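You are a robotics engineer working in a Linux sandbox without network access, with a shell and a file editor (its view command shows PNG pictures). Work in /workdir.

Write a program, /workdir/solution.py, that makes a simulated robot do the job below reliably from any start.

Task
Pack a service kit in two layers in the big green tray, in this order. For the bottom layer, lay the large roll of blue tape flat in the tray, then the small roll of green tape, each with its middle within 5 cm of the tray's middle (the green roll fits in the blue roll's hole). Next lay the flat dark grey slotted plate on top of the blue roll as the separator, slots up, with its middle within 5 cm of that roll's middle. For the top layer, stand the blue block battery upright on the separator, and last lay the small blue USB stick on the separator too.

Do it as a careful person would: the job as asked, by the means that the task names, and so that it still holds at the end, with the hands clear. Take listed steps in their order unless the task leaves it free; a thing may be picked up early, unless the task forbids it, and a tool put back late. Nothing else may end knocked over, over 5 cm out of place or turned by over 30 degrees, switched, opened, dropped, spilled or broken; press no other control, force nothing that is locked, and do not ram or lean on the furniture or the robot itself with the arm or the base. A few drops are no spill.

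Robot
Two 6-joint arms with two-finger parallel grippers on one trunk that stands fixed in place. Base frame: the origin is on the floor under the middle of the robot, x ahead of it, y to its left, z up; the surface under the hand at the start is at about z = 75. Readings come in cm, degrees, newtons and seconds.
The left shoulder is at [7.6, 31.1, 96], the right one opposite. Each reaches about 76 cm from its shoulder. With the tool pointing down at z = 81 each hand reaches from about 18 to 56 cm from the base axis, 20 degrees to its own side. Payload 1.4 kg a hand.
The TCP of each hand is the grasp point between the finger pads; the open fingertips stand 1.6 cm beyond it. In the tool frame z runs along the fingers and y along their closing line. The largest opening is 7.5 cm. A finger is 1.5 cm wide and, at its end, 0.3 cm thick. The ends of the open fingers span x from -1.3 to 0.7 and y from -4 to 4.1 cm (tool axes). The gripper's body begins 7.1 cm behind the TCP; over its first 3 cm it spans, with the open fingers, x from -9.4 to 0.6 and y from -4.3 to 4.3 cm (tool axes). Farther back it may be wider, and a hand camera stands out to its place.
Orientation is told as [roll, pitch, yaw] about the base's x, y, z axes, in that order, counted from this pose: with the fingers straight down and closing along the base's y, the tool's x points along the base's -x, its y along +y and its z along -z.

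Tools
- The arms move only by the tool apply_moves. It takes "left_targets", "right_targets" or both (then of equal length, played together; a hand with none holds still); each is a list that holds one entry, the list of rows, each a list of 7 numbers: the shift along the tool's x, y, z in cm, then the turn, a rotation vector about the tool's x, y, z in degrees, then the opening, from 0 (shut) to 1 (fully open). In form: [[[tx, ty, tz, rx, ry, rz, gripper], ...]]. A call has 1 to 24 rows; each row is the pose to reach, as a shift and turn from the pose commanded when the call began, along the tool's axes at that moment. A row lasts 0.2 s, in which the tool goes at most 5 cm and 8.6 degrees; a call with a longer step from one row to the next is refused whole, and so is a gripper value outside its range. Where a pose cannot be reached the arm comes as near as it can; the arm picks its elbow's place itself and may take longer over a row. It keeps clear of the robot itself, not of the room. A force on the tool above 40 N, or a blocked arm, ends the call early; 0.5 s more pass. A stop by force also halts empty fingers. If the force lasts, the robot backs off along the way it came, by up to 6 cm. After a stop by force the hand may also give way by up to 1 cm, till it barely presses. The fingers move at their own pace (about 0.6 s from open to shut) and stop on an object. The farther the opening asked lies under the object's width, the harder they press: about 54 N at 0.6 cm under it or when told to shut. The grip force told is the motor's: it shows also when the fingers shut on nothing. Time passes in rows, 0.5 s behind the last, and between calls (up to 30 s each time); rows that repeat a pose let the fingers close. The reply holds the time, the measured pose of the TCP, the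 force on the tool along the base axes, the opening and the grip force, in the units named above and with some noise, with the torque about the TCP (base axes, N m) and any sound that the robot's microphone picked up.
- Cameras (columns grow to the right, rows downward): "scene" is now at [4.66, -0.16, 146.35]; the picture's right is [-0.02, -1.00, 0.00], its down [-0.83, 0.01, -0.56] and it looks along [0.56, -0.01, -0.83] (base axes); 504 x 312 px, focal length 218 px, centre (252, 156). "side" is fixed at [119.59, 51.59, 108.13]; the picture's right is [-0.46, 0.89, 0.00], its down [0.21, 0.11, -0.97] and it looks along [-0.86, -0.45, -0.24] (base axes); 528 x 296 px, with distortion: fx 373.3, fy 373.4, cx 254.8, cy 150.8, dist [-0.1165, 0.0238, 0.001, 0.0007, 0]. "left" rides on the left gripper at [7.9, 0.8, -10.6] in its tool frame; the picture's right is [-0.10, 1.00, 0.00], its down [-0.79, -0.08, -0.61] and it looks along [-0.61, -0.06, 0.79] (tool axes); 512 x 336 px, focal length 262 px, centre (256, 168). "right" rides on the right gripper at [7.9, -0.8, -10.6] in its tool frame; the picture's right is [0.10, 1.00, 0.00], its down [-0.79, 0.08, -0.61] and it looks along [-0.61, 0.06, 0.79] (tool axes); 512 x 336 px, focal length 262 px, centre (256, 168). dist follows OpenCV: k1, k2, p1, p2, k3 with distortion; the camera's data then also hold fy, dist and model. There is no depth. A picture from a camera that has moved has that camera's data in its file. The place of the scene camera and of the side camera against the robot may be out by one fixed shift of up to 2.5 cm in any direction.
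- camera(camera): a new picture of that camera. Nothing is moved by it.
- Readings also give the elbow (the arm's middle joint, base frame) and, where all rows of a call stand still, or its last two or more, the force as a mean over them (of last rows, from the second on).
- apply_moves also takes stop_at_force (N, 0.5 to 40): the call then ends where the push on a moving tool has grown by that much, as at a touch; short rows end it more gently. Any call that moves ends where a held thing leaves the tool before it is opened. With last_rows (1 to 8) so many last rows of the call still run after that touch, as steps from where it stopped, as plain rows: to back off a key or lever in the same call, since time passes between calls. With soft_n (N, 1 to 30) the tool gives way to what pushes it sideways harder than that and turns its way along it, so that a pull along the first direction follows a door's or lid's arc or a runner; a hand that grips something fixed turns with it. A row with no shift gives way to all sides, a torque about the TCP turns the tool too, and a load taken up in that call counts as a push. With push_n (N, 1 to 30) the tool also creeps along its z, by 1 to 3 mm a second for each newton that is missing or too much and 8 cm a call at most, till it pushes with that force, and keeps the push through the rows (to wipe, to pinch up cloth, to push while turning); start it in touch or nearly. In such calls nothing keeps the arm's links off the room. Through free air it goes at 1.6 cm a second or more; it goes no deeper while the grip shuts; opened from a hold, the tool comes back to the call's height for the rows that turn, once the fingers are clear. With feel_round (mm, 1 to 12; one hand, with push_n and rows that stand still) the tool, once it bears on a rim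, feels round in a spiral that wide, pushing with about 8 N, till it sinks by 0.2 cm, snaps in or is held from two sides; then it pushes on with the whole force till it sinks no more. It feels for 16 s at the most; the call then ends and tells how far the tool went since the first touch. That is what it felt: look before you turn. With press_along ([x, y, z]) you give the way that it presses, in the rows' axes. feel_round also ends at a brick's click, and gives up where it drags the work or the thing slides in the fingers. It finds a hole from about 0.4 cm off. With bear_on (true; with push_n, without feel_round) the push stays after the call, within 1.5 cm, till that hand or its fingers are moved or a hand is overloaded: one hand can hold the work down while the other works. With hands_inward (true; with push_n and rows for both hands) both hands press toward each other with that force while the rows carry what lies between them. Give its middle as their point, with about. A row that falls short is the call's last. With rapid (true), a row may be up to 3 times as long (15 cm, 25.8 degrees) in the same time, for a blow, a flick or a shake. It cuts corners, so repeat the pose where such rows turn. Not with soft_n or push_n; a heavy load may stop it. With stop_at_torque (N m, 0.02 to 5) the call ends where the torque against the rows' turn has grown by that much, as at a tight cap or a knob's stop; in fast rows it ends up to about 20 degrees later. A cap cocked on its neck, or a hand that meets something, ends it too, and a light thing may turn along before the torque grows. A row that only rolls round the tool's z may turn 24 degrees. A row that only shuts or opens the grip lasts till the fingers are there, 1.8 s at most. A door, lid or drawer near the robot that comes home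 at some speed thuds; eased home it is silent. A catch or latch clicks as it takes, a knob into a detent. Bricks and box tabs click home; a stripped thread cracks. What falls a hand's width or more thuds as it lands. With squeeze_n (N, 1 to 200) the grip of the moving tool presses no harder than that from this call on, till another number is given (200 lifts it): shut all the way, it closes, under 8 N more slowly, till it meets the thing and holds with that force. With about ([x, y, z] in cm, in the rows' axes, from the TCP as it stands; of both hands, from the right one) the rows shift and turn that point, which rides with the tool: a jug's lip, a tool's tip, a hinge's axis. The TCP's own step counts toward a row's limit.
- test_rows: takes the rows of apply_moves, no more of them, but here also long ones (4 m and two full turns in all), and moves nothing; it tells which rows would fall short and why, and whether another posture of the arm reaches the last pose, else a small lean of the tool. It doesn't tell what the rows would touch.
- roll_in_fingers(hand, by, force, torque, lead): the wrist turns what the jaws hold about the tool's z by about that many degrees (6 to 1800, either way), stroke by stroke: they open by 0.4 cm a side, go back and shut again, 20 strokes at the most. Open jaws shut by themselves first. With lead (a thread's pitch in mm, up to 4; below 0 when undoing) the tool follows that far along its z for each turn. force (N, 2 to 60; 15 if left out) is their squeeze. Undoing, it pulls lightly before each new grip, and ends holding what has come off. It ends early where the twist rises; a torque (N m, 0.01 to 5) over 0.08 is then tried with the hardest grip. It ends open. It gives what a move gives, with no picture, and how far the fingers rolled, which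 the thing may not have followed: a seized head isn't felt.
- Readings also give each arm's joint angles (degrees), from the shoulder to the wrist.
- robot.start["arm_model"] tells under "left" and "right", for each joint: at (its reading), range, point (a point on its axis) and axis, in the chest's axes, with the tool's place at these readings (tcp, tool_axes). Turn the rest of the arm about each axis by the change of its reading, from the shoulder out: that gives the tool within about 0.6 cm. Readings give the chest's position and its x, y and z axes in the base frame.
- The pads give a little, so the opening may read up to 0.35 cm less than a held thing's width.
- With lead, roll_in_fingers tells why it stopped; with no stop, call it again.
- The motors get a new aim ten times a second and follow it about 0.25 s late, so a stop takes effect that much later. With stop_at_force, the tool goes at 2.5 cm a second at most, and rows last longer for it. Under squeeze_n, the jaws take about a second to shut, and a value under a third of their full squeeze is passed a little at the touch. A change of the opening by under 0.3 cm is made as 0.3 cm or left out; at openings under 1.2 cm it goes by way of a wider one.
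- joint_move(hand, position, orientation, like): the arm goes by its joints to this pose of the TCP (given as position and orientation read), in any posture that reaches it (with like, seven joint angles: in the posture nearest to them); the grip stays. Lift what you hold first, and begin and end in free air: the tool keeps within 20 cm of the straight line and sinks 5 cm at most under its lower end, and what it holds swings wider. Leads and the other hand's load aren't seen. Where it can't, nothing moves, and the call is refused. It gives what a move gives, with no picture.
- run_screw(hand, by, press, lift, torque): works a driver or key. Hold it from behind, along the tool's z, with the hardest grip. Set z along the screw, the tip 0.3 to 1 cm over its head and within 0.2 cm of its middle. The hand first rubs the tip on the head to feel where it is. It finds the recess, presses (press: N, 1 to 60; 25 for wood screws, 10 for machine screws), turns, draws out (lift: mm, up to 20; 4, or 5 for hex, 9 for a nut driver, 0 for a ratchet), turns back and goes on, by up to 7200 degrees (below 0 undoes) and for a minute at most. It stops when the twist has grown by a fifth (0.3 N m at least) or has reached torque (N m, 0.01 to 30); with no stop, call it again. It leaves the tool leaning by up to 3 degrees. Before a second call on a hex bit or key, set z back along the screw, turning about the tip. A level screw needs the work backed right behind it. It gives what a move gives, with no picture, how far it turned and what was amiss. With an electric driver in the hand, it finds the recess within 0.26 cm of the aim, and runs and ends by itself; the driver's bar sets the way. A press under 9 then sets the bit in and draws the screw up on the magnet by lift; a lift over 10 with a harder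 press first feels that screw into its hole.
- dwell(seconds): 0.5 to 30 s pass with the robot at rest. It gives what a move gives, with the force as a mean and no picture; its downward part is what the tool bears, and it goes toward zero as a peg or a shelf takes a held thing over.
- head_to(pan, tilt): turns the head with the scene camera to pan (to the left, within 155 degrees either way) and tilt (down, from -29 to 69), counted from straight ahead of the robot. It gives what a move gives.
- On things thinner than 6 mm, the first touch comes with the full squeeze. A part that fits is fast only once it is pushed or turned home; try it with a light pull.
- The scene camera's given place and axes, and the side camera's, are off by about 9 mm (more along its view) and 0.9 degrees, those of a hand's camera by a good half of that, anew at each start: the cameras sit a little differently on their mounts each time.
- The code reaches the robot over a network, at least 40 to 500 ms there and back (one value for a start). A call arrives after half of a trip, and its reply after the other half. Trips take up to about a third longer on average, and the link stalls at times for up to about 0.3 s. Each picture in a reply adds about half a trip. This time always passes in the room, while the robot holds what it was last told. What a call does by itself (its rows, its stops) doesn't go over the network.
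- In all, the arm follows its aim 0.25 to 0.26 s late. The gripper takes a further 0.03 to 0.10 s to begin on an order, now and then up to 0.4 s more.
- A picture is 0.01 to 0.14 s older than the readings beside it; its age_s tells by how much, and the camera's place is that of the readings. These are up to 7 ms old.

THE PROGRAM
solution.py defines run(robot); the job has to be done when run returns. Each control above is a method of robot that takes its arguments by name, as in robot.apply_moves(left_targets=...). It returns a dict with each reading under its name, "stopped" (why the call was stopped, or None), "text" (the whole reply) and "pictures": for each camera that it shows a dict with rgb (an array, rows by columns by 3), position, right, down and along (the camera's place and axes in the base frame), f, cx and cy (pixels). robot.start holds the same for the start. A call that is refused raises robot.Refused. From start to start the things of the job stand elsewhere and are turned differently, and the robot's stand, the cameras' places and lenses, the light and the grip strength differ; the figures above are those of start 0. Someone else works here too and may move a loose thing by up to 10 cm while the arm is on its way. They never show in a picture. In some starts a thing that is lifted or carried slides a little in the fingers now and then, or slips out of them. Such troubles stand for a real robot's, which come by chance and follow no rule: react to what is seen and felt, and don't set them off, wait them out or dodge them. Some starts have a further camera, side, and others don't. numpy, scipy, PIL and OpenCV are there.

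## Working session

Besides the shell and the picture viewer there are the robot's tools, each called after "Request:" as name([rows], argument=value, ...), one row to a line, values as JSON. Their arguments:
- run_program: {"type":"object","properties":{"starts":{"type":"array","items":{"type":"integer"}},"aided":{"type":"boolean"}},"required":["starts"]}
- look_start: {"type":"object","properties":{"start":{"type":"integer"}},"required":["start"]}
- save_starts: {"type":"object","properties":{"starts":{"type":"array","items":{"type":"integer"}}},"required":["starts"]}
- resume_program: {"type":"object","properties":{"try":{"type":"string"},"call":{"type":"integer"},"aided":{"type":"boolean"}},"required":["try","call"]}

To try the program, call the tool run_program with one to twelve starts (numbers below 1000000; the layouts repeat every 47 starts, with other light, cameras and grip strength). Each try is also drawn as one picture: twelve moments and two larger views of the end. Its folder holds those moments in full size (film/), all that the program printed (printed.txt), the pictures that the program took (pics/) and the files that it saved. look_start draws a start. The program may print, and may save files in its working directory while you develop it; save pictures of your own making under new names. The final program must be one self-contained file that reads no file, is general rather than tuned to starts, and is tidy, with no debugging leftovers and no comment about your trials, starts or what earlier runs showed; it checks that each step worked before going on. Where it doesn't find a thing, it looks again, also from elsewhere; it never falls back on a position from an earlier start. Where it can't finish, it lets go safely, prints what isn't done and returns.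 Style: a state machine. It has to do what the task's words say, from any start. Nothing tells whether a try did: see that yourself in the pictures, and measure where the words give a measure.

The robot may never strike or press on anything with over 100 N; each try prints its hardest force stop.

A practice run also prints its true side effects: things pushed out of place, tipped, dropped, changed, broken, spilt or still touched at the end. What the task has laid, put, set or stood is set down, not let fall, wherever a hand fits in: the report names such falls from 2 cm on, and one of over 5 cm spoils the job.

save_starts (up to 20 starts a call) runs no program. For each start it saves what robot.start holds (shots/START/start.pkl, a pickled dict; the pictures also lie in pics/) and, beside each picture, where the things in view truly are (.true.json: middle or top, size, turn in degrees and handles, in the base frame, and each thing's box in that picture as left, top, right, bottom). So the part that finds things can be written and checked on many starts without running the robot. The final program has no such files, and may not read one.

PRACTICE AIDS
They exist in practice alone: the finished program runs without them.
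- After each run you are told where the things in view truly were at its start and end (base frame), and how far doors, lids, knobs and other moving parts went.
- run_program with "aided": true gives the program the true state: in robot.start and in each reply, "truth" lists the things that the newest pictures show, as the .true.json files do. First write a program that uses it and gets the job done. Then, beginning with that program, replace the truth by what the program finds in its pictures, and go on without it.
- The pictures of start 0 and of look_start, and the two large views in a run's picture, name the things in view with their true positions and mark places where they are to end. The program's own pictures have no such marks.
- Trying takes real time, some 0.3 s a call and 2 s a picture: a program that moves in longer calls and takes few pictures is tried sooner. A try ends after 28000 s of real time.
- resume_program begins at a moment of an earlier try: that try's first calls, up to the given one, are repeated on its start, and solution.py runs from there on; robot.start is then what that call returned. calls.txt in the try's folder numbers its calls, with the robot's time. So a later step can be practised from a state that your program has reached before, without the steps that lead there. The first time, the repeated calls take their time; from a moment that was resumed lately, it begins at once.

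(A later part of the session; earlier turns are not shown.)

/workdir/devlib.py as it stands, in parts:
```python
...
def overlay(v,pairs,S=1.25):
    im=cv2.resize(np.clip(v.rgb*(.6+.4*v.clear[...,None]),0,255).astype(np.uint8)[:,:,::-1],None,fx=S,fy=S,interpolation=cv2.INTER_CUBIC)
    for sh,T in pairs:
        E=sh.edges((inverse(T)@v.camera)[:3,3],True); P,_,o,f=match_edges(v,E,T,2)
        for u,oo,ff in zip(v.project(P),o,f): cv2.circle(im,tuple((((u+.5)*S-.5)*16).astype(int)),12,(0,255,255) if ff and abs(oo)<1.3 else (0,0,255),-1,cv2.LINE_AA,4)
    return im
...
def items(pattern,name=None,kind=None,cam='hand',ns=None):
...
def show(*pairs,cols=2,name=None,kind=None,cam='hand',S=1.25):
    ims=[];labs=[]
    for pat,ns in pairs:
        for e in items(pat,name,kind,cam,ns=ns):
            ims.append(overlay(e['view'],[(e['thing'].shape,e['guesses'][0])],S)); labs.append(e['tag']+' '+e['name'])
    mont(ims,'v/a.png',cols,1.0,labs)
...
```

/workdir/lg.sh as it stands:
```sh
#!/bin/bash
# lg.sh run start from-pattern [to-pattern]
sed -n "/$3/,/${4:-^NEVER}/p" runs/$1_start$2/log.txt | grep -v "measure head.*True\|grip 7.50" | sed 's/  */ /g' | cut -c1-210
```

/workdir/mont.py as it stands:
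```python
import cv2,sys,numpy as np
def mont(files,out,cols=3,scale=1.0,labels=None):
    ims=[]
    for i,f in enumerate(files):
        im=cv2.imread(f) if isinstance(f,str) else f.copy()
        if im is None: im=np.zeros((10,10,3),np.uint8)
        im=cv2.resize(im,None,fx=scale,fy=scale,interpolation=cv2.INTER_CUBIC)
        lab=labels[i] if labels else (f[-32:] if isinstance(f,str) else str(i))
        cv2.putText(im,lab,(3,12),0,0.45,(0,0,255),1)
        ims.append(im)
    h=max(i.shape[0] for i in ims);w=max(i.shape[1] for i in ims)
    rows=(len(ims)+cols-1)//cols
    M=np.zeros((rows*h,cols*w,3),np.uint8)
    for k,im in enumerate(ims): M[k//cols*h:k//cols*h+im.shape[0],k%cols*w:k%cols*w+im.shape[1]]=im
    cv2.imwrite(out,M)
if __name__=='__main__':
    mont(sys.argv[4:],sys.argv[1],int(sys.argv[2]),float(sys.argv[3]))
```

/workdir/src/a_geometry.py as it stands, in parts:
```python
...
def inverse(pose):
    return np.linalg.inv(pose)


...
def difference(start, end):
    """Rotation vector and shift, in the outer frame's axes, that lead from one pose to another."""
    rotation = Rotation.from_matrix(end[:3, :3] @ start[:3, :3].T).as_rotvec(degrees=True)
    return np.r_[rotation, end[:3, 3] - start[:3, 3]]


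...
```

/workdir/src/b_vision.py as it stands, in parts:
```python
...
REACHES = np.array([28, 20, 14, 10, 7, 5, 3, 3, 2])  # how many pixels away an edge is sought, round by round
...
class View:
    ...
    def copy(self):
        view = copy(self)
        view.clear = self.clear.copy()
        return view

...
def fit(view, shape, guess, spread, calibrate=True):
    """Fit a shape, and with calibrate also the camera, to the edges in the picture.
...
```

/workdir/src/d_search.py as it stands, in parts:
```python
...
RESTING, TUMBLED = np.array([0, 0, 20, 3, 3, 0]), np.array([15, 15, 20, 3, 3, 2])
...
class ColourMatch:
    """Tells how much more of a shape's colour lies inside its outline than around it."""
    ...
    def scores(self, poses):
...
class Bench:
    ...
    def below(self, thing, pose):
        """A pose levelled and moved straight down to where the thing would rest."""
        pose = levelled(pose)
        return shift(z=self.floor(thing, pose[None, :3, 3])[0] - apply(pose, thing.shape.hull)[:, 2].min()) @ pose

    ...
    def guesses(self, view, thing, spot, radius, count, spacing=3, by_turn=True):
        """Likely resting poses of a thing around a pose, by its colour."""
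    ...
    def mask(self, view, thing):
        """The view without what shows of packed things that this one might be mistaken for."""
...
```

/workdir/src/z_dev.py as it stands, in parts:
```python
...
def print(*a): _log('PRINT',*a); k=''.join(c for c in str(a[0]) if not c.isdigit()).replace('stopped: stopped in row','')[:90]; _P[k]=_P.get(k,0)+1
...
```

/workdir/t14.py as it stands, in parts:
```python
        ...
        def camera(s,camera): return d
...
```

```bash
cd /workdir && ./lg.sh 022 141 "INSPECT slotted" "INSPECT battery" | head -120; python3 -c "
from devlib import *
show(('022_start141',[97,233]),name='slotted plate')"
```

```text
[90] INSPECT slotted plate
[93] measure hand slotted plate True 1.00/0.9/0.91/1 [ 37.74 -22.49 75.5 ] yaw -83 tilt 0 ERR [ 0.14 -0.19 -0. ] yaw 179 truetilt 0
[93] PLAN slotted plate
[93] plan right cost 5.33 lean 25.00 w 4.80 open 6.70 skew 0.00 q [ 7.62 28.49 120.85 29.9 65.8 -89.36] [ 50.93 63.38 50.15 43.79 102.26 25.33] place [-0. -0. 1.75]
[93] GRASP slotted plate
[97] confirm slotted plate False none [ 37.74 -22.49 75.5 ] yaw -83 tilt 0 ERR [ 0.14 -0.19 -0. ] yaw 179 truetilt 0
[97] PRINT slotted plate, grasp: it is no longer where it was
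[97] RECOVER slotted plate
[97] SURVEY slotted plate
[101] INSPECT slotted plate
[105] measure hand slotted plate True 1.00/1.0/0.86/0 [ 37.66 -22.41 75.5 ] yaw -83 tilt 0 ERR [ 0.06 -0.11 -0. ] yaw 179 truetilt 0
[105] PLAN slotted plate
[105] tug cost 5.91 [ 27.15 -30.66 76.98] [2.75 4.76 0. ] lean 0.00 [ -1.11 18.42 138.53 22.8 90.93 0.2 ]
[105] TUG slotted plate
[109] confirm slotted plate True 0.98/0.4/0.57/0 [ 37.67 -22.59 75.5 ] yaw -83 tilt 0 ERR [ 0.07 -0.29 -0. ] yaw 179 truetilt 0
[110] settle [-0.01 0.02 0.1 ]
[121] touch [ 0.15 0.07 -0.17 0.1 -0.02 -0.32]
[122] PRINT slotted plate, tug: the right arm does not follow its aim
[122] RECOVER slotted plate
[122] SURVEY slotted plate
[125] INSPECT slotted plate
[129] measure hand slotted plate True 1.00/0.9/0.89/0 [ 37.75 -22.14 75.5 ] yaw -83 tilt 0 ERR [ 0.05 -0.04 0. ] yaw 180 truetilt 0
[129] PLAN slotted plate
[129] tug cost 5.86 [ 27.2 -30.35 76.98] [2.75 4.76 0. ] lean 0.00 [ 2.27 18.17 138.75 22.74 91.16 -11.12]
[129] TUG slotted plate
[133] confirm slotted plate True 1.00/0.4/0.42/0 [ 37.61 -22.31 75.5 ] yaw -84 tilt 0 ERR [-0.09 -0.21 0. ] yaw 179 truetilt 0
[135] settle [ 0.13 -0.04 0.22]
[147] touch [-0.06 -0.31 0.12 0.05 -0.01 -0.33]
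[148] PRINT slotted plate, tug: the right arm does not follow its aim
[148] RECOVER slotted plate
[148] SURVEY slotted plate
[151] INSPECT slotted plate
[155] measure hand slotted plate True 1.00/0.9/0.91/0 [ 37.94 -21.58 75.5 ] yaw -85 tilt 0 ERR [0.04 0.12 0. ] yaw -180 truetilt 0
[155] PLAN slotted plate
[155] tug cost 5.83 [ 27.24 -29.54 76.98] [2.75 4.76 0. ] lean 0.00 [ 6.7 17.69 139.33 22.67 91.14 -22.45]
[155] TUG slotted plate
[159] confirm slotted plate True none [ 37.94 -21.58 75.5 ] yaw -85 tilt 0 ERR [0.04 0.12 0. ] yaw -180 truetilt 0
[160] settle [-0.03 -0.06 0.05]
[171] touch [-0.14 -0.02 -0.04 0.03 -0.01 -0.37]
[172] SURVEY slotted plate
[175] INSPECT slotted plate
[179] measure hand slotted plate True 1.00/1.0/0.82/0 [ 38.35 -20.75 75.5 ] yaw -88 tilt 0 ERR [ 0.05 0.05 -0. ] yaw -180 truetilt 0
[179] PLAN slotted plate
[179] tug cost 5.83 [ 28.58 -28.18 76.98] [0. 5.5 0. ] lean 0.00 [ -0.14 19.7 136.41 23.59 91.03 29.54]
[179] TUG slotted plate
[183] confirm slotted plate True 0.97/0.9/0.83/0 [ 38.23 -21. 75.5 ] yaw -88 tilt 0 ERR [-0.07 -0.2 -0. ] yaw -180 truetilt 0
[184] settle [ 0.08 -0.08 -0.08]
[196] touch [ 0.2 0.18 -0.33 0.01 -0.02 -0.35]
[197] PRINT slotted plate, tug: the right arm does not follow its aim
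[197] RECOVER slotted plate
[197] SURVEY slotted plate
[200] INSPECT slotted plate
[204] measure hand slotted plate True 0.99/0.9/0.89/0 [ 38.31 -20.38 75.5 ] yaw -89 tilt 0 ERR [0.01 0.22 0. ] yaw -180 truetilt 0
[204] PLAN slotted plate
[204] tug cost 5.73 [ 28.41 -27.59 76.98] [0. 5.5 0. ] lean 0.00 [ 6.15 20.55 134.95 24.28 91.36 5.21]
[204] TUG slotted plate
[208] confirm slotted plate True 0.99/0.5/0.57/0 [ 38.2 -20.67 75.5 ] yaw -89 tilt 0 ERR [-0.1 -0.07 0. ] yaw 180 truetilt 0
[209] settle [-0.03 -0.14 -0.01]
[221] touch [-0.01 0.16 -0.21 0.02 -0. -0.39]
[222] PRINT slotted plate, tug: the right arm does not follow its aim
[222] RECOVER slotted plate
[222] SURVEY slotted plate
[225] INSPECT slotted plate
[229] measure hand slotted plate True 1.00/0.9/0.87/0 [ 38.39 -19.96 75.5 ] yaw 89 tilt 0 ERR [ 0.09 0.04 -0. ] yaw 0 truetilt 0
[229] PLAN slotted plate
[229] plan right cost 4.72 lean 25.00 w 4.80 open 6.70 skew 0.00 q [ 11.91 28.39 121.2 24.09 66.74 -75.17] [ 50.96 63.29 50.38 43.57 102.55 26.52] place [-0. -0. 1.75]
[229] GRASP slotted plate
[233] confirm slotted plate False none [ 38.39 -19.96 75.5 ] yaw 89 tilt 0 ERR [ 0.09 0.04 -0. ] yaw 0 truetilt 0
[233] PRINT slotted plate, grasp: it is no longer where it was
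[233] RECOVER slotted plate
[233] SURVEY slotted plate
[237] INSPECT slotted plate
[241] measure hand slotted plate True 0.97/1.0/0.82/0 [ 38.35 -20.01 75.5 ] yaw 89 tilt 0 ERR [ 0.05 -0.01 -0. ] yaw 0 truetilt 0
[241] PLAN slotted plate
[241] tug cost 5.67 [ 28.29 -26.87 76.98] [0. 5.5 0. ] lean 0.00 [ 10.04 20.43 135.25 23.98 91.04 -6.33]
[241] TUG slotted plate
[245] confirm slotted plate True 1.00/0.4/0.44/0 [ 38.2 -19.99 75.5 ] yaw 89 tilt 0 ERR [-0.1 0.01 0. ] yaw 0 truetilt 0
[246] settle [ 0.05 -0.01 0.1 ]
[258] touch [ 0.17 0.05 -0.04 0.08 0.03 -0.34]
[259] PRINT slotted plate, tug: the right arm does not follow its aim
[259] RECOVER slotted plate
[259] SURVEY slotted plate
[262] INSPECT slotted plate
[266] measure hand slotted plate True 1.00/0.9/0.91/0 [ 38.39 -19.02 75.5 ] yaw 86 tilt 0 ERR [-0.01 0.18 0. ] yaw 0 truetilt 0
[266] PLAN slotted plate
[266] tug cost 5.67 [ 28.1 -25.39 76.98] [0. 5.5 0. ] lean 0.00 [ 16.04 20.19 135.44 24.07 91.27 -16.91]
[266] TUG slotted plate
[270] confirm slotted plate True 0.99/0.6/0.41/0 [ 38.25 -19.21 75.5 ] yaw 86 tilt 0 ERR [-0.15 -0.01 -0. ] yaw 0 truetilt 0
[271] settle [0.03 0.02 0.17]
[282] touch [-0.07 -0.23 0.39 0.05 -0.02 -0.37]
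[283] SURVEY slotted plate
[286] INSPECT slotted plate
[290] measure hand slotted plate True 1.00/0.9/0.89/0 [ 38.4 -17.41 75.5 ] yaw 82 tilt 0 ERR [0.1 0.09 0. ] yaw 0 truetilt 0
[290] PLAN slotted plate
[290] plan right cost 4.63 lean 25.00 w 4.80 open 6.70 skew 0.00 q [ 16.32 27.85 122.29 18.7 68.18 -62.89] [ 50.91 63.08 50.67 43.48 102.33 26.61] place [-0. -0. 1.75]
[290] GRASP slotted plate
[294] confirm slotted plate True 0.97/0.7/0.74/0 [ 38.29 -17.37 75.5 ] yaw 82 tilt 0 ERR [-0.01 0.13 0. ] yaw 0 truetilt 0
[295] settle [0. 0.03 0.01]
[296] settle [ 0. 0.02 -0.05]
[303] touch [ 0.06 -0.06 -0.15 0.04 0.01 -0.01]
[304] grip 0.00 4.80
[304] CARRY slotted plate
[307] SET_DOWN slotted plate
[309] heldfit 0.92/0.8/0.57/0 d [-0.12 0.26 0.31 -0.02 -0.03 -0.03] [42.73 12.38 81.6 ] yaw 23 tilt 0 ERR [-0.27 0.38 0.5 ] yaw 0 truetilt 1
[314] settle [0.02 0.07 0.23]
[316] heldfit 0.92/0.8/0.59/0 d [ 0.02 0.04 0.01 -0. -0. -0.01] [42.91 12.38 79.37] yaw 23 tilt 0 ERR [-0.29 0.38 0.47] yaw -0 truetilt 1
[317] settle [-0.05 -0.06 0.03]
[326] touch [ 1.11 -0.82 0.08 0.07 0.06 0.49]
[327] grip 6.40 6.40
[328] VERIFY slotted plate
[333] measure hand slotted plate True 0.98/1.0/0.91/2 [43.24 12.18 78.4 ] yaw 23 tilt 0 ERR [-0.06 0.08 0. ] yaw 0 truetilt 0
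[333] SURVEY slotted plate
[335] INSPECT battery
```

View /workdir/v/a.png

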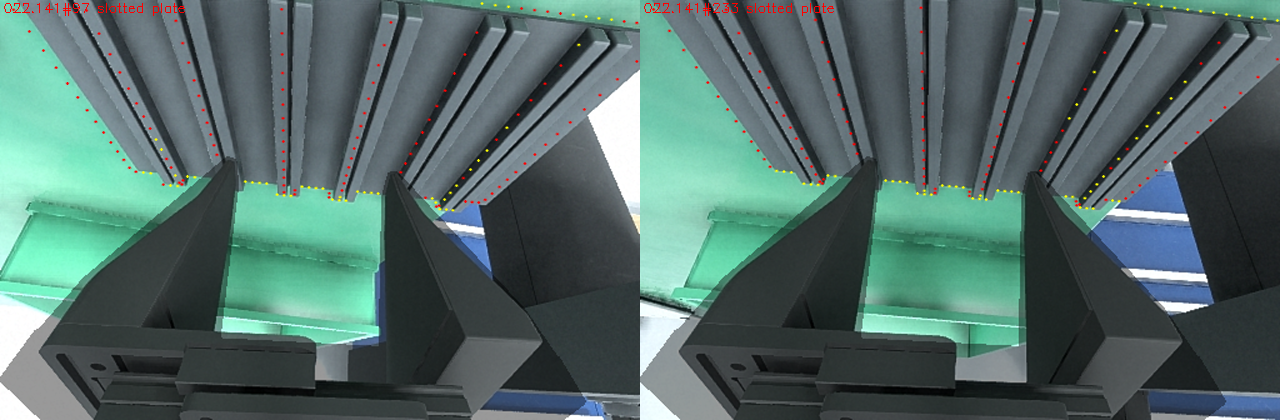

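```bash
cd /workdir && cat > t40.py <<'E'
from devlib import *
ims=[]
for e in items('022_start141','slotted plate',ns=[97,233]):
    b,t,v=e['bench'],e['thing'],e['view']; spot=e['guesses'][0]
    m=b.mask(v,t); g=b.guesses(m,t,spot,2.5,6)+[b.below(t,spot)]
    for x in g:
        r=fit(m,t.shape,x,RESTING,True); app=m.camera@inverse(r.camera)@r.pose
        print(e['tag'],difference(spot,x)[2:5],'->',difference(spot,r.pose)[2:5],f'{r.support:.2f} {r.seen:.2f} sur {r.errors@inverse(m.doubt)@r.errors:.0f} col {ColourMatch(m,t.shape).scores(app[None])[0]:.2f}', r.errors, np.sqrt(np.diag(m.doubt)))
    m.camera=r.camera; ims.append(overlay(m,[(t.shape,r.pose)]))
mont(ims,'v/a.png',2,1.0,['a','b'])
E
python3 t40.py
```

```text
022.141#97 [-179.16   -0.1    -0.1 ] -> [176.43  -0.43   0.38] 0.49 0.77 sur 13 col 0.73 [ 0.   -0.09  0.2   0.3   0.1   3.77  0.9 ] [0.3  0.29 0.49 0.69 0.67 2.1  0.32]
022.141#97 [150.84  -1.3   -0.1 ] -> [146.85  -2.22  -1.04] 0.18 0.67 sur 9 col 0.57 [-0.    0.05 -0.08  0.53  0.57  4.95 -0.32] [0.3  0.29 0.49 0.69 0.67 2.1  0.32]
022.141#97 [-171.66   -2.5     2.3 ] -> [-166.87    0.55    2.21] 0.22 0.91 sur 15 col 0.71 [ 0.   -0.11  0.21 -0.57 -0.92 -5.07  0.82] [0.3  0.29 0.49 0.69 0.67 2.1  0.32]
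022.141#97 [-134.16   -0.1    -1.3 ] -> [-134.93    0.23   -0.92] 0.15 0.64 sur 1 col 0.35 [ 0.    0.04 -0.08  0.04  0.15  0.2  -0.37] [0.3  0.29 0.49 0.69 0.67 2.1  0.32]
022.141#97 [165.84   2.3   -2.5 ] -> [-177.99    2.56    0.64] 0.60 0.69 sur 2 col 0.52 [-0.    0.01 -0.03 -0.18 -0.64 -2.1  -0.14] [0.3  0.29 0.49 0.69 0.67 2.1  0.32]
022.141#97 [-164.16   -2.5    -2.5 ] -> [-179.37   -2.82   -2.7 ] 0.44 0.47 sur 19 col 0.48 [ 0.    0.15 -0.31  0.1   0.82  0.11 -1.31] [0.3  0.29 0.49 0.69 0.67 2.1  0.32]
022.141#97 [0. 0. 0.] -> [-3.56 -0.42  0.38] 0.51 0.77 sur 13 col 0.72 [ 0.   -0.09  0.2   0.3   0.13  3.75  0.9 ] [0.3  0.29 0.49 0.69 0.67 2.1  0.32]
022.141#233 [ 0.92 -0.1  -0.1 ] -> [-2.4  -0.11  0.3 ] 0.49 0.75 sur 22 col 0.69 [ 0.01 -0.1   0.18  1.04  0.19  2.68  0.99] [0.3  0.29 0.44 0.66 0.56 1.   0.32]
022.141#233 [-21.58  -2.5   -2.5 ] -> [-13.78  -2.    -1.58] 0.24 0.55 sur 0 col 0.59 [ 0.   -0.    0.01  0.11  0.06  0.29  0.04] [0.3  0.29 0.44 0.66 0.56 1.   0.32]
022.141#233 [ 8.42 -2.5   2.3 ] -> [ 6.7  -1.46  2.49] 0.20 0.89 sur 12 col 0.59 [ 0.   -0.11  0.2  -0.09  0.24 -0.01  1.07] [0.3  0.29 0.44 0.66 0.56 1.   0.32]
022.141#233 [30.92 -1.3  -1.3 ] -> [30.39 -0.81 -1.03] 0.14 0.67 sur 0 col 0.53 [ 0.    0.    0.    0.11  0.02  0.26 -0.01] [0.3  0.29 0.44 0.66 0.56 1.   0.32]
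022.141#233 [30.92  1.1   1.1 ] -> [21.75  0.65  1.01] 0.17 0.78 sur 2 col 0.59 [ 0.   -0.04  0.07 -0.02 -0.09  0.01  0.4 ] [0.3  0.29 0.44 0.66 0.56 1.   0.32]
022.141#233 [15.92  2.3  -2.5 ] -> [-1.14  0.36  1.09] 0.49 0.78 sur 11 col 0.68 [ 0.   -0.1   0.18  0.4   0.34  1.11  0.97] [0.3  0.29 0.44 0.66 0.56 1.   0.32]
022.141#233 [-0.  0.  0.] -> [-2.3  -0.1   0.32] 0.48 0.75 sur 22 col 0.69 [ 0.01 -0.09  0.18  1.02  0.1   2.63  0.98] [0.3  0.29 0.44 0.66 0.56 1.   0.32]
```

View /workdir/v/a.png

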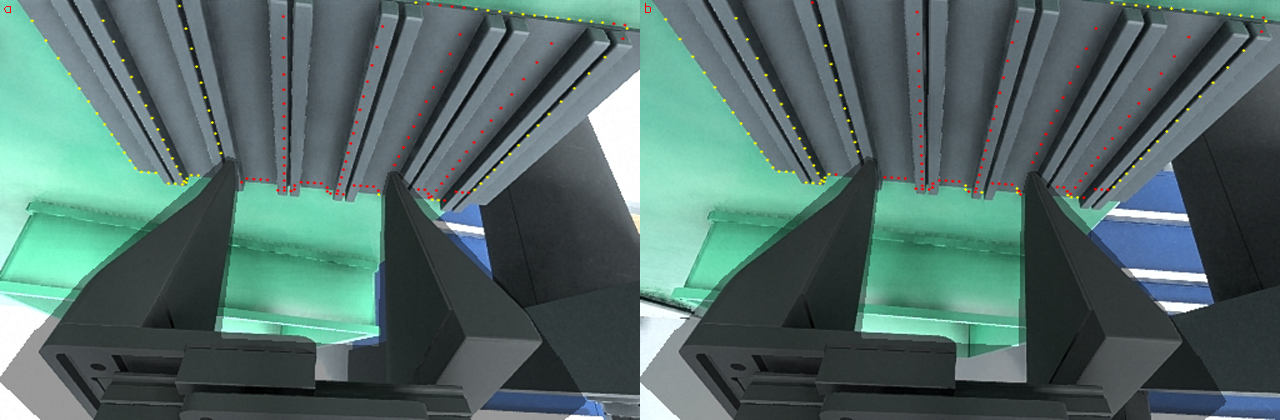

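```bash
cd /workdir && grep -H "confirm.*none" runs/0{18,19,20,21,22}_*/log.txt | cut -c1-170; grep -h "confirm" runs/0{18,19,20,21,22}_*/log.txt | wc -l; cat > t40.py <<'E'
from devlib import *
import devlib
R0=REACHES.copy()
for e in items('022_start141','slotted plate',ns=[97,233]):
    b,t,v=e['bench'],e['thing'],e['view']; spot=e['guesses'][0]
    m=b.mask(v,t)
    for w in (28,20,14,10,7,5):
      for sp in (RESTING,RESTING/10):
        devlib.REACHES=R0[R0<=w]
        r=fit(m,t.shape,spot,sp,True); app=m.camera@inverse(r.camera)@r.pose
        print(e['tag'],w,sp[3],'->',difference(spot,r.pose)[2:5],f'{r.support:.2f} {r.seen:.2f} sur {r.errors@inverse(m.doubt)@r.errors:.0f} col {ColourMatch(m,t.shape).scores(app[None])[0]:.2f}', r.errors)
E
python3 t40.py
```

```text
runs/018_start117/log.txt:[46]   confirm green roll False none [41.73 50.06 75.95] yaw 0 tilt 0 ERR [1.33 8.36 0.05] yaw 117 truetilt 0
runs/018_start352/log.txt:[12]   confirm blue roll False none [56.64 38.22 76.25] yaw 0 tilt 0 ERR [-9.76  0.42  0.05] yaw -89 truetilt 0
runs/018_start352/log.txt:[286]   confirm USB stick True none [68.27 -6.74 75.45] yaw 151 tilt 0 ERR [0.17 0.06 0.05] yaw 1 truetilt 0
runs/018_start399/log.txt:[209]   confirm USB stick True none [67.91 -6.7  75.45] yaw 152 tilt 0 ERR [-0.19  0.1   0.05] yaw 2 truetilt 0
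runs/019_start104/log.txt:[11]   confirm blue roll False none [53.18 44.33 76.25] yaw -0 tilt 0 ERR [4.98 5.33 0.05] yaw -52 truetilt 0
runs/019_start106/log.txt:[12]   confirm blue roll False none [50.91 41.17 76.25] yaw 0 tilt 0 ERR [ 6.21 -2.93  0.05] yaw -109 truetilt 0
runs/019_start107/log.txt:[77]   confirm green roll False none [32.7  33.33 75.95] yaw 0 tilt 0 ERR [-6.3  -7.37  0.05] yaw -9 truetilt 0
runs/020_start101/log.txt:[62]   confirm green roll False none [33.29 24.2  75.95] yaw 0 tilt 0 ERR [-6.21  1.5   0.05] yaw 30 truetilt 0
runs/020_start102/log.txt:[70]   confirm green roll False none [36.45 29.72 75.95] yaw 0 tilt 0 ERR [-4.75  2.82  0.05] yaw -51 truetilt 0
runs/020_start114/log.txt:[70]   confirm green roll False none [40.04 36.06 75.95] yaw -0 tilt 0 ERR [-5.96  5.96  0.05] yaw -74 truetilt 0
runs/021_start111/log.txt:[55]   confirm green roll False none [41.63 34.18 75.95] yaw 0 tilt 0 ERR [-4.67  3.78  0.05] yaw 116 truetilt 0
runs/021_start119/log.txt:[107]   confirm slotted plate False none [ 34.77 -28.94  75.5 ] yaw 86 tilt 0 ERR [ 2.07 10.06 -0.  ] yaw -159 truetilt 0
runs/021_start123/log.txt:[50]   confirm green roll False none [35.72 31.68 75.95] yaw 0 tilt 0 ERR [ 1.12 -8.42  0.05] yaw 84 truetilt 0
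runs/022_start128/log.txt:[12]   confirm blue roll False none [56.34 41.85 76.25] yaw -0 tilt 0 ERR [ 5.64 -6.95  0.05] yaw 118 truetilt 0
runs/022_start141/log.txt:[97]   confirm slotted plate False none [ 37.74 -22.49  75.5 ] yaw -83 tilt 0 ERR [ 0.14 -0.19 -0.  ] yaw 179 truetilt 0
runs/022_start141/log.txt:[159]   confirm slotted plate True none [ 37.94 -21.58  75.5 ] yaw -85 tilt 0 ERR [0.04 0.12 0.  ] yaw -180 truetilt 0
runs/022_start141/log.txt:[233]   confirm slotted plate False none [ 38.39 -19.96  75.5 ] yaw 89 tilt 0 ERR [ 0.09  0.04 -0.  ] yaw 0 truetilt 0
runs/022_start142/log.txt:[53]   confirm green roll False none [40.22 28.79 75.95] yaw 0 tilt 0 ERR [ 6.32 -5.01  0.05] yaw -27 truetilt 0
runs/022_start147/log.txt:[170]   confirm battery True none [ 54.68 -13.48  77.4 ] yaw -85 tilt 0 ERR [ 0.08 -0.68 -0.  ] yaw 172 truetilt 0
338
022.141#97 28 3 -> [-3.57 -0.42  0.38] 0.50 0.77 sur 13 col 0.72 [ 0.   -0.09  0.2   0.29  0.13  3.74  0.9 ]
022.141#97 28 0.3 -> [-2.92 -0.34  0.4 ] 0.49 0.76 sur 12 col 0.70 [ 0.05 -0.12  0.14  0.58  0.2   3.    0.93]
022.141#97 20 3 -> [-3.57 -0.42  0.38] 0.50 0.77 sur 13 col 0.72 [ 0.   -0.09  0.2   0.29  0.13  3.74  0.9 ]
022.141#97 20 0.3 -> [-2.92 -0.34  0.4 ] 0.49 0.76 sur 12 col 0.70 [ 0.05 -0.12  0.14  0.58  0.2   3.    0.93]
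022.141#97 14 3 -> [ 0.95 -0.2   0.18] 0.91 0.72 sur 0 col 0.68 [-0.    0.   -0.01 -0.09 -0.32 -1.12 -0.04]
022.141#97 14 0.3 -> [ 0.79 -0.2   0.18] 0.91 0.72 sur 0 col 0.68 [-0.03 -0.02 -0.05 -0.07 -0.3  -0.99 -0.04]
022.141#97 10 3 -> [ 0.95 -0.2   0.18] 0.91 0.72 sur 0 col 0.68 [-0.    0.   -0.01 -0.09 -0.32 -1.12 -0.04]
022.141#97 10 0.3 -> [ 0.79 -0.2   0.18] 0.91 0.72 sur 0 col 0.68 [-0.03 -0.02 -0.05 -0.07 -0.3  -0.99 -0.04]
022.141#97 7 3 -> [ 0.95 -0.2   0.18] 0.91 0.72 sur 0 col 0.68 [-0.    0.   -0.01 -0.09 -0.32 -1.12 -0.04]
022.141#97 7 0.3 -> [ 0.79 -0.2   0.18] 0.91 0.72 sur 0 col 0.68 [-0.03 -0.02 -0.05 -0.07 -0.3  -0.99 -0.04]
022.141#97 5 3 -> [ 0.95 -0.2   0.18] 0.91 0.72 sur 0 col 0.68 [-0.    0.   -0.01 -0.09 -0.32 -1.12 -0.04]
022.141#97 5 0.3 -> [ 0.79 -0.2   0.18] 0.91 0.72 sur 0 col 0.68 [-0.03 -0.02 -0.05 -0.07 -0.3  -0.99 -0.04]
022.141#233 28 3 -> [-2.4  -0.12  0.3 ] 0.50 0.75 sur 23 col 0.69 [ 0.01 -0.09  0.18  1.05  0.15  2.71  0.98]
022.141#233 28 0.3 -> [-2.1 -0.1  0.3] 0.50 0.75 sur 22 col 0.69 [ 0.05 -0.11  0.19  1.12  0.2   2.44  1.  ]
022.141#233 20 3 -> [-2.4  -0.12  0.3 ] 0.50 0.75 sur 23 col 0.69 [ 0.01 -0.09  0.18  1.05  0.15  2.71  0.98]
022.141#233 20 0.3 -> [-2.1 -0.1  0.3] 0.50 0.75 sur 22 col 0.69 [ 0.05 -0.11  0.19  1.12  0.2   2.44  1.  ]
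022.141#233 14 3 -> [ 0.22 -0.13  0.  ] 0.92 0.71 sur 0 col 0.68 [-0.    0.   -0.01 -0.1   0.01 -0.26 -0.05]
022.141#233 14 0.3 -> [ 0.21 -0.12  0.01] 0.92 0.71 sur 0 col 0.68 [-0.03 -0.   -0.04 -0.06  0.01 -0.28 -0.05]
022.141#233 10 3 -> [ 0.22 -0.13  0.  ] 0.92 0.71 sur 0 col 0.68 [-0.    0.   -0.01 -0.1   0.01 -0.26 -0.05]
022.141#233 10 0.3 -> [ 0.21 -0.12  0.01] 0.92 0.71 sur 0 col 0.68 [-0.03 -0.   -0.04 -0.06  0.01 -0.28 -0.05]
022.141#233 7 3 -> [ 0.22 -0.13  0.  ] 0.92 0.71 sur 0 col 0.68 [-0.    0.   -0.01 -0.1   0.01 -0.26 -0.05]
022.141#233 7 0.3 -> [ 0.21 -0.12  0.01] 0.92 0.71 sur 0 col 0.68 [-0.03 -0.   -0.04 -0.06  0.01 -0.28 -0.05]
022.141#233 5 3 -> [ 0.22 -0.13  0.  ] 0.92 0.71 sur 0 col 0.68 [-0.    0.   -0.01 -0.1   0.01 -0.26 -0.05]
022.141#233 5 0.3 -> [ 0.21 -0.12  0.01] 0.92 0.71 sur 0 col 0.68 [-0.03 -0.   -0.04 -0.06  0.01 -0.28 -0.05]
```

```bash
cd /workdir && cat calls.py; python3 calls.py 022 141 108 123 right 'memory tray'; python3 calls.py 022 141 281 284 right 'memory tray'; grep -H -A6 "TUG " runs/0{17,18,19,20,21,22}_*/log.txt | grep -v "022_start141\|022_start129" | grep "TUG\|touch\|PRINT" | cut -c1-150 | head -60; grep -H "tug cost" runs/0{17,18,19,20,21,22}_*/log.txt | grep -v "022_start141" | cut -c1-190
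```

```text
import pickle,numpy as np,sys
np.set_printoptions(precision=1,suppress=True,linewidth=200)
rec=pickle.load(open(f'runs/{sys.argv[1]}_start{sys.argv[2]}/rec.pkl','rb')); s=sys.argv[5]
for n in range(int(sys.argv[3]),int(sys.argv[4])):
    c=rec[n]; r=c[2]
    if s+'_position' in r: print(n,c[0][:5],[(len(v[0]),np.round(v[0][-1][:3],1).tolist()) for k,v in c[1].items() if 'targets' in k],r[s+'_position'],r[s+'_orientation'],r[s+'_wrist_force'],r[s+'_grip_width'],[(t['centre'],t['yaw'],t.get('tilt')) for t in r.get('truth') or [] if t['name']==sys.argv[6]])
108 dwell [] [27.31, -30.51, 80.09] [-0.6, -0.7, -1.1] [0.3, -0.4, 2.1] 0.0 [([37.6, -22.3, 75.5], 98.0, 0)]
110 apply [(5, [0.2, -0.3, 2.3])] [27.16, -30.87, 77.72] [-1.0, -0.1, -1.7] [0.3, 0.1, 2.3] 0.0 [([37.6, -22.3, 75.5], 98.0, 0)]
111 apply [(1, [0.0, 0.0, 0.2])] [27.18, -30.88, 77.51] [-1.0, -0.1, -1.6] [1.0, 0.0, 1.7] 0.0 [([37.6, -22.3, 75.5], 98.0, 0)]
112 apply [(1, [0.0, 0.0, 0.2])] [27.19, -30.86, 77.27] [-1.0, -0.1, -1.6] [0.9, 1.0, 2.3] 0.0 [([37.6, -22.3, 75.5], 98.0, 0)]
113 apply [(1, [0.0, 0.0, 0.2])] [27.1, -30.91, 77.13] [-1.0, 0.0, -1.7] [1.3, 0.9, 1.6] 0.0 [([37.6, -22.3, 75.5], 98.0, 0)]
114 apply [(1, [-0.0, 0.0, 0.2])] [27.12, -30.84, 76.89] [-1.0, 0.1, -1.6] [-0.3, 0.4, 1.8] 0.0 [([37.6, -22.3, 75.5], 98.0, 0)]
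115 apply [(1, [-0.0, 0.0, 0.2])] [27.18, -30.85, 76.68] [-1.0, 0.0, -1.5] [1.9, -0.4, 0.5] 0.0 [([37.6, -22.3, 75.5], 98.0, 0)]
116 apply [(1, [0.0, 0.0, 0.2])] [27.23, -30.85, 76.59] [-1.0, 0.0, -1.6] [0.8, 0.5, 1.2] 0.0 [([37.6, -22.3, 75.5], 98.0, 0)]
117 apply [(1, [0.0, 0.0, 0.2])] [27.24, -30.84, 76.56] [-1.0, -0.1, -1.6] [-1.3, -0.4, 5.9] 0.0 [([37.6, -22.3, 75.5], 98.0, 0)]
118 apply [(1, [0.0, 0.0, 0.2])] [27.24, -30.85, 76.55] [-1.0, -0.1, -1.6] [-1.0, 0.2, 6.7] 0.0 [([37.6, -22.3, 75.5], 98.0, 0)]
119 apply [(1, [0.0, 0.0, 0.2])] [27.24, -30.85, 76.54] [-1.0, -0.1, -1.6] [-1.0, -1.1, 9.2] 0.0 [([37.6, -22.3, 75.5], 98.0, 0)]
120 apply [(1, [0.0, 0.0, 0.2])] [27.25, -30.85, 76.52] [-1.0, -0.1, -1.6] [0.1, 1.2, 12.0] 0.0 [([37.6, -22.3, 75.5], 98.0, 0)]
121 apply [(1, [0.0, 0.0, 0.2])] [27.25, -30.87, 76.5] [-1.0, -0.1, -1.6] [-1.3, 0.1, 15.0] 0.0 [([37.6, -22.3, 75.5], 98.0, 0)]
122 apply [(16, [-2.6, 4.8, -0.0])] [27.53, -30.03, 76.59] [-11.3, 4.5, -0.7] [-3.6, -9.5, 10.8] 0.0 [([37.6, -22.3, 75.5], 98.0, 0)]
281 apply [(1, [0.0, 0.0, 0.2])] [28.07, -25.56, 76.57] [-1.3, 0.0, 33.3] [0.5, 0.7, 10.7] 0.0 [([38.4, -19.2, 75.5], 86.0, 0)]
282 apply [(1, [0.0, 0.0, 0.2])] [28.07, -25.57, 76.56] [-1.3, 0.0, 33.3] [-0.8, -0.2, 13.3] 0.0 [([38.4, -19.2, 75.5], 86.0, 0)]
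283 apply [(16, [-3.0, 4.6, 0.0])] [27.8, -23.11, 76.68] [-7.8, 4.5, 33.4] [-1.2, -6.3, 12.1] 0.0 [([38.4, -17.7, 75.5], 83.0, 0)]
runs/017_start145/log.txt:[202] TUG USB stick
runs/017_start145/log.txt-[219]   touch [-0.01  0.14 -0.   -0.03 -0.01  0.33]
runs/017_start145/log.txt:[231] TUG USB stick
runs/017_start145/log.txt-[243]   touch [ 0.08 -1.7   0.18  0.38  0.03  0.09]
runs/017_start145/log.txt:[252] TUG USB stick
runs/017_start145/log.txt-[264]   touch [ 0.07 -1.21  0.06  0.32  0.1   0.03]
runs/017_start305/log.txt:[158] TUG slotted plate
runs/017_start305/log.txt-[177]   touch [ 0.15 -1.35 -0.68  0.16 -0.14  0.49]
runs/017_start70/log.txt:[262] TUG USB stick
runs/017_start70/log.txt-[273]   touch [ 0.46  0.19 -0.29  0.09  0.02 -0.27]
runs/017_start98/log.txt:[187] TUG USB stick
runs/017_start98/log.txt-[197]   touch [-0.03 -1.67  0.27  0.34  0.04  0.13]
runs/017_start98/log.txt:[206] TUG USB stick
runs/017_start98/log.txt-[218]   touch [ 0.47 -1.02 -0.33  0.36  0.14  0.37]
runs/018_start117/log.txt:[143] TUG slotted plate
runs/018_start117/log.txt-[156]   touch [-0.41  0.31  0.02 -0.12 -0.04 -0.36]
runs/018_start117/log.txt:[164] TUG slotted plate
runs/018_start117/log.txt-[178]   touch [-0.09  0.16 -0.03  0.14  0.01 -0.37]
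runs/019_start101/log.txt:[158] TUG slotted plate
runs/019_start101/log.txt-[163] PRINT slotted plate, tug: the right arm does not follow its aim
runs/019_start101/log.txt:[170] TUG slotted plate
runs/019_start101/log.txt-[175] PRINT slotted plate, tug: the right arm does not follow its aim
runs/019_start101/log.txt:[182] TUG slotted plate
runs/019_start101/log.txt-[187] PRINT slotted plate, tug: the right arm does not follow its aim
runs/019_start101/log.txt:[194] TUG slotted plate
runs/019_start101/log.txt-[199] PRINT slotted plate, tug: the right arm does not follow its aim
runs/019_start101/log.txt:[206] TUG slotted plate
runs/019_start101/log.txt-[211] PRINT slotted plate, tug: the right arm does not follow its aim
runs/019_start103/log.txt:[304] TUG USB stick
runs/019_start103/log.txt-[317]   touch [-0.11 -0.39 -0.03  0.1   0.   -0.11]
runs/020_start111/log.txt:[162] TUG slotted plate
runs/020_start111/log.txt-[174]   touch [-0.05  0.17 -0.03 -0.05  0.02  0.05]
runs/020_start111/log.txt:[266] TUG battery
runs/020_start111/log.txt-[270] PRINT battery, tug: it is no longer where it was
runs/020_start111/log.txt:[277] TUG battery
runs/020_start111/log.txt-[293]   touch [ 0.28 -0.78 -0.06  0.13  0.01  0.09]
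runs/021_start111/log.txt:[117] TUG slotted plate
runs/021_start111/log.txt-[135]   touch [ 0.35  1.3  -0.09 -0.12  0.07  0.06]
runs/021_start111/log.txt:[143] TUG slotted plate
runs/021_start111/log.txt-[158]   touch [ 0.1   0.78 -0.26  0.01  0.02  0.07]
runs/021_start123/log.txt:[229] TUG USB stick
runs/021_start123/log.txt-[251]   touch [-0.11 -1.54 -0.12  0.12 -0.01 -0.3 ]
runs/022_start126/log.txt:[185] TUG USB stick
runs/022_start126/log.txt-[199]   touch [ 0.12 -1.36  0.15  0.32  0.05 -0.21]
runs/022_start127/log.txt:[174] TUG battery
runs/022_start127/log.txt-[183] PRINT battery, tug: the right hand is held up
runs/022_start144/log.txt:[195] TUG USB stick
runs/022_start144/log.txt-[213]   touch [-0.22 -1.75  0.08  0.38 -0.02 -0.27]
runs/022_start147/log.txt:[213] TUG USB stick
runs/022_start147/log.txt-[233]   touch [ 0.23 -2.66 -0.01  0.45  0.05 -0.41]
runs/017_start117/log.txt:[194]   tug cost 2.98 [31.92 20.38 81.61] [-2.36  1.85  0.  ] lean 35.00 [ 59.03  54.26  66.13  29.81  72.25 -24.56]
runs/017_start145/log.txt:[202]   tug cost 6.73 [ 75.28 -10.41  76.35] [-4.76 -2.75  0.  ] lean 55.00 [ 12.92  83.1   34.52   9.66  63.4  -77.08]
runs/017_start145/log.txt:[231]   tug cost 8.31 [ 75.36 -10.29  76.35] [-4.76 -2.75  0.  ] lean 55.00 [ 13.06  84.2   32.71  10.39  63.64 -76.96]
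runs/017_start145/log.txt:[252]   tug cost 5.58 [ 72.24 -10.67  76.55] [-4.76 -2.75  0.  ] lean 45.00 [12.72 78.83 37.36 16.   88.15 61.32]
runs/017_start258/log.txt:[191]   tug cost 3.02 [32.01 20.14 81.61] [-2.37  1.84  0.  ] lean 35.00 [ 58.81  53.95  66.69  29.66  72.08 -24.9 ]
runs/017_start305/log.txt:[158]   tug cost 15.83 [ 37.15 -16.07  76.88] [ 2.75 -4.76  0.  ] lean 0.00 [ 23.25  40.47 100.89  40.35  89.78   2.07]
runs/017_start305/log.txt:[275]   tug cost 3.10 [32.22 19.97 81.61] [-2.35  1.86  0.  ] lean 35.00 [ 58.43  54.09  66.41  30.23  71.56 -26.08]
runs/017_start70/log.txt:[193]   tug cost 3.31 [32.25 19.96 81.61] [-2.36  1.85  0.  ] lean 35.00 [ 58.29  54.38  65.92  30.75  71.5  -26.16]
runs/017_start70/log.txt:[262]   tug cost 21.57 [65.84 -9.18 76.45] [4.76 2.75 0.  ] lean 50.00 [10.14 68.61 68.32 -3.42 69.52 74.27]
runs/017_start98/log.txt:[187]   tug cost 5.82 [ 75.36 -10.41  76.35] [-4.76 -2.75  0.  ] lean 55.00 [ 12.93  83.29  34.45   9.36  63.41 -76.99]
runs/017_start98/log.txt:[206]   tug cost 5.73 [ 73.91 -10.6   76.45] [-4.76 -2.75  0.  ] lean 50.00 [12.34 81.49 36.04  9.71 87.64 61.45]
runs/018_start117/log.txt:[143]   tug cost 5.03 [ 32.5  -21.27  76.98] [-0.  -5.5  0. ] lean 0.00 [ 17.74  30.12 119.3   32.17  89.77  -0.42]
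runs/018_start117/log.txt:[164]   tug cost 4.84 [ 32.57 -23.93  76.98] [-0.  -5.5  0. ] lean 0.00 [ 10.81  29.13 120.98  31.65  89.69   9.79]
runs/018_start117/log.txt:[267]   tug cost 2.99 [31.94 20.34 81.61] [-2.36  1.85  0.  ] lean 35.00 [ 59.01  54.12  66.35  29.73  72.16 -24.78]
runs/018_start352/log.txt:[254]   tug cost 3.01 [32.06 19.87 81.61] [-2.38  1.82  0.  ] lean 35.00 [ 58.53  53.83  67.17  29.72  71.8  -25.93]
runs/018_start399/log.txt:[176]   tug cost 2.98 [31.93 20.15 81.61] [-2.38  1.83  0.  ] lean 35.00 [ 58.95  53.73  67.22  29.19  72.06 -24.86]
runs/018_start70/log.txt:[177]   tug cost 3.32 [32.3  19.97 81.61] [-2.35  1.86  0.  ] lean 35.00 [ 58.25  54.38  65.86  30.76  71.39 -26.22]
runs/019_start101/log.txt:[158]   tug cost 13.31 [ 45.46 -18.23  76.94] [-2.75 -4.76  0.  ] lean 15.00 [13.67 41.74 97.39 28.05 82.42 -1.13]
runs/019_start101/log.txt:[170]   tug cost 13.26 [ 48.73 -18.17  76.5 ] [-4.76 -2.75  0.  ] lean 15.00 [12.75 47.89 86.26 33.13 82.12 -2.31]
runs/019_start101/log.txt:[182]   tug cost 13.22 [ 48.9  -18.44  76.61] [-4.76 -2.75  0.  ] lean 15.00 [ 9.87 50.54 81.71 38.   78.63 10.13]
runs/019_start101/log.txt:[194]   tug cost 13.20 [ 45.8  -18.34  76.63] [-2.75 -4.76  0.  ] lean 15.00 [10.69 44.51 93.06 32.47 78.74 11.08]
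runs/019_start101/log.txt:[206]   tug cost 13.23 [ 43.78 -18.26  76.43] [-0.  -5.5  0. ] lean 20.00 [  9.78  36.64 109.62  17.11  78.59  25.77]
runs/019_start103/log.txt:[304]   tug cost 5.47 [ 71.52 -28.52  76.63] [-4.76  2.75  0.  ] lean 40.00 [  1.04  79.81  30.86  30.94  79.52 -40.11]
runs/020_start111/log.txt:[162]   tug cost 5.75 [ 28.28 -38.54  76.98] [ 2.75 -4.76  0.  ] lean 0.00 [-20.62  21.03 134.1   23.15  92.26   2.57]
runs/020_start111/log.txt:[266]   tug cost 7.51 [ 50.7  -17.09  76.98] [-2.75 -4.76  0.  ] lean 0.00 [16.99 64.61 53.67 59.46 91.61 -0.14]
runs/020_start111/log.txt:[277]   tug cost 8.81 [ 48.75 -17.15  76.98] [-0.  -5.5  0. ] lean 0.00 [16.2  58.75 64.85 54.46 91.5  13.83]
runs/021_start111/log.txt:[117]   tug cost 5.51 [ 29.14 -38.81  76.98] [ 2.75 -4.76  0.  ] lean 0.00 [-20.88  22.51 131.41  24.5   92.26   5.05]
runs/021_start111/log.txt:[143]   tug cost 5.53 [ 31.51 -37.82  76.98] [ 2.75 -4.76  0.  ] lean 0.00 [-13.44  25.56 126.82  25.98  92.3  -15.65]
runs/021_start123/log.txt:[229]   tug cost 4.06 [ 72.95 -25.31  76.63] [-5.5  0.   0. ] lean 40.00 [  7.21  74.99  42.    19.92  89.88 -56.46]
runs/022_start126/log.txt:[185]   tug cost 5.13 [ 72.52 -11.59  76.35] [-5.5  0.   0. ] lean 55.00 [ 11.66  77.43  47.64   6.47  59.46 -84.57]
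runs/022_start127/log.txt:[174]   tug cost 6.52 [ 56.36 -17.25  76.78] [-4.76 -2.75  0.  ] lean 30.00 [ 9.02 53.72 77.9  22.69 73.64  0.41]
runs/022_start129/log.txt:[130]   tug cost 5.51 [ 25.17 -39.16  76.98] [ 4.76 -2.75  0.  ] lean 0.00 [-17.89  17.38 140.16  23.12  90.38 -36.78]
runs/022_start129/log.txt:[156]   tug cost 5.26 [ 27.36 -39.53  76.98] [ 2.75 -4.76  0.  ] lean 0.00 [-21.95  22.24 132.4   25.88  90.06  -9.82]
runs/022_start129/log.txt:[184]   tug cost 5.36 [ 26.94 -40.75  76.98] [ 4.76 -2.75  0.  ] lean 0.00 [-22.3   21.95 132.96  25.77  90.09 -24.99]
runs/022_start129/log.txt:[208]   tug cost 5.29 [ 29.03 -40.53  76.98] [ 2.75 -4.76  0.  ] lean 0.00 [-28.81  24.61 128.8   27.21  90.31  28.13]
runs/022_start129/log.txt:[232]   tug cost 5.25 [ 29.17 -41.1   76.97] [ 2.75 -4.76  0.  ] lean 5.00 [-28.01  24.14 128.91  25.1   85.74  -0.37]
runs/022_start129/log.txt:[257]   tug cost 5.33 [ 29.4  -41.16  76.98] [ 2.75 -4.76  0.  ] lean 0.00 [-19.34  24.81 128.24  27.61  90.17 -36.82]
runs/022_start129/log.txt:[283]   tug cost 5.31 [ 29.69 -41.85  76.98] [ 2.75 -4.76  0.  ] lean 0.00 [-32.32  25.37 127.42  27.8   90.34  40.83]
runs/022_start129/log.txt:[307]   tug cost 5.28 [ 29.91 -45.96  76.98] [2.75 4.76 0.  ] lean 0.00 [-32.73  30.62 118.17  31.7   90.2   -4.26]
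runs/022_start144/log.txt:[195]   tug cost 6.91 [ 75.96 -35.11  76.45] [-2.75  4.76  0.  ] lean 50.00 [ -0.56  81.61  35.64  11.69  91.76 -61.13]
runs/022_start147/log.txt:[213]   tug cost 4.03 [ 68.81 -15.81  76.63] [-4.76 -2.75  0.  ] lean 40.00 [ 16.3   73.22  46.94  21.72  92.08 -56.32]
```

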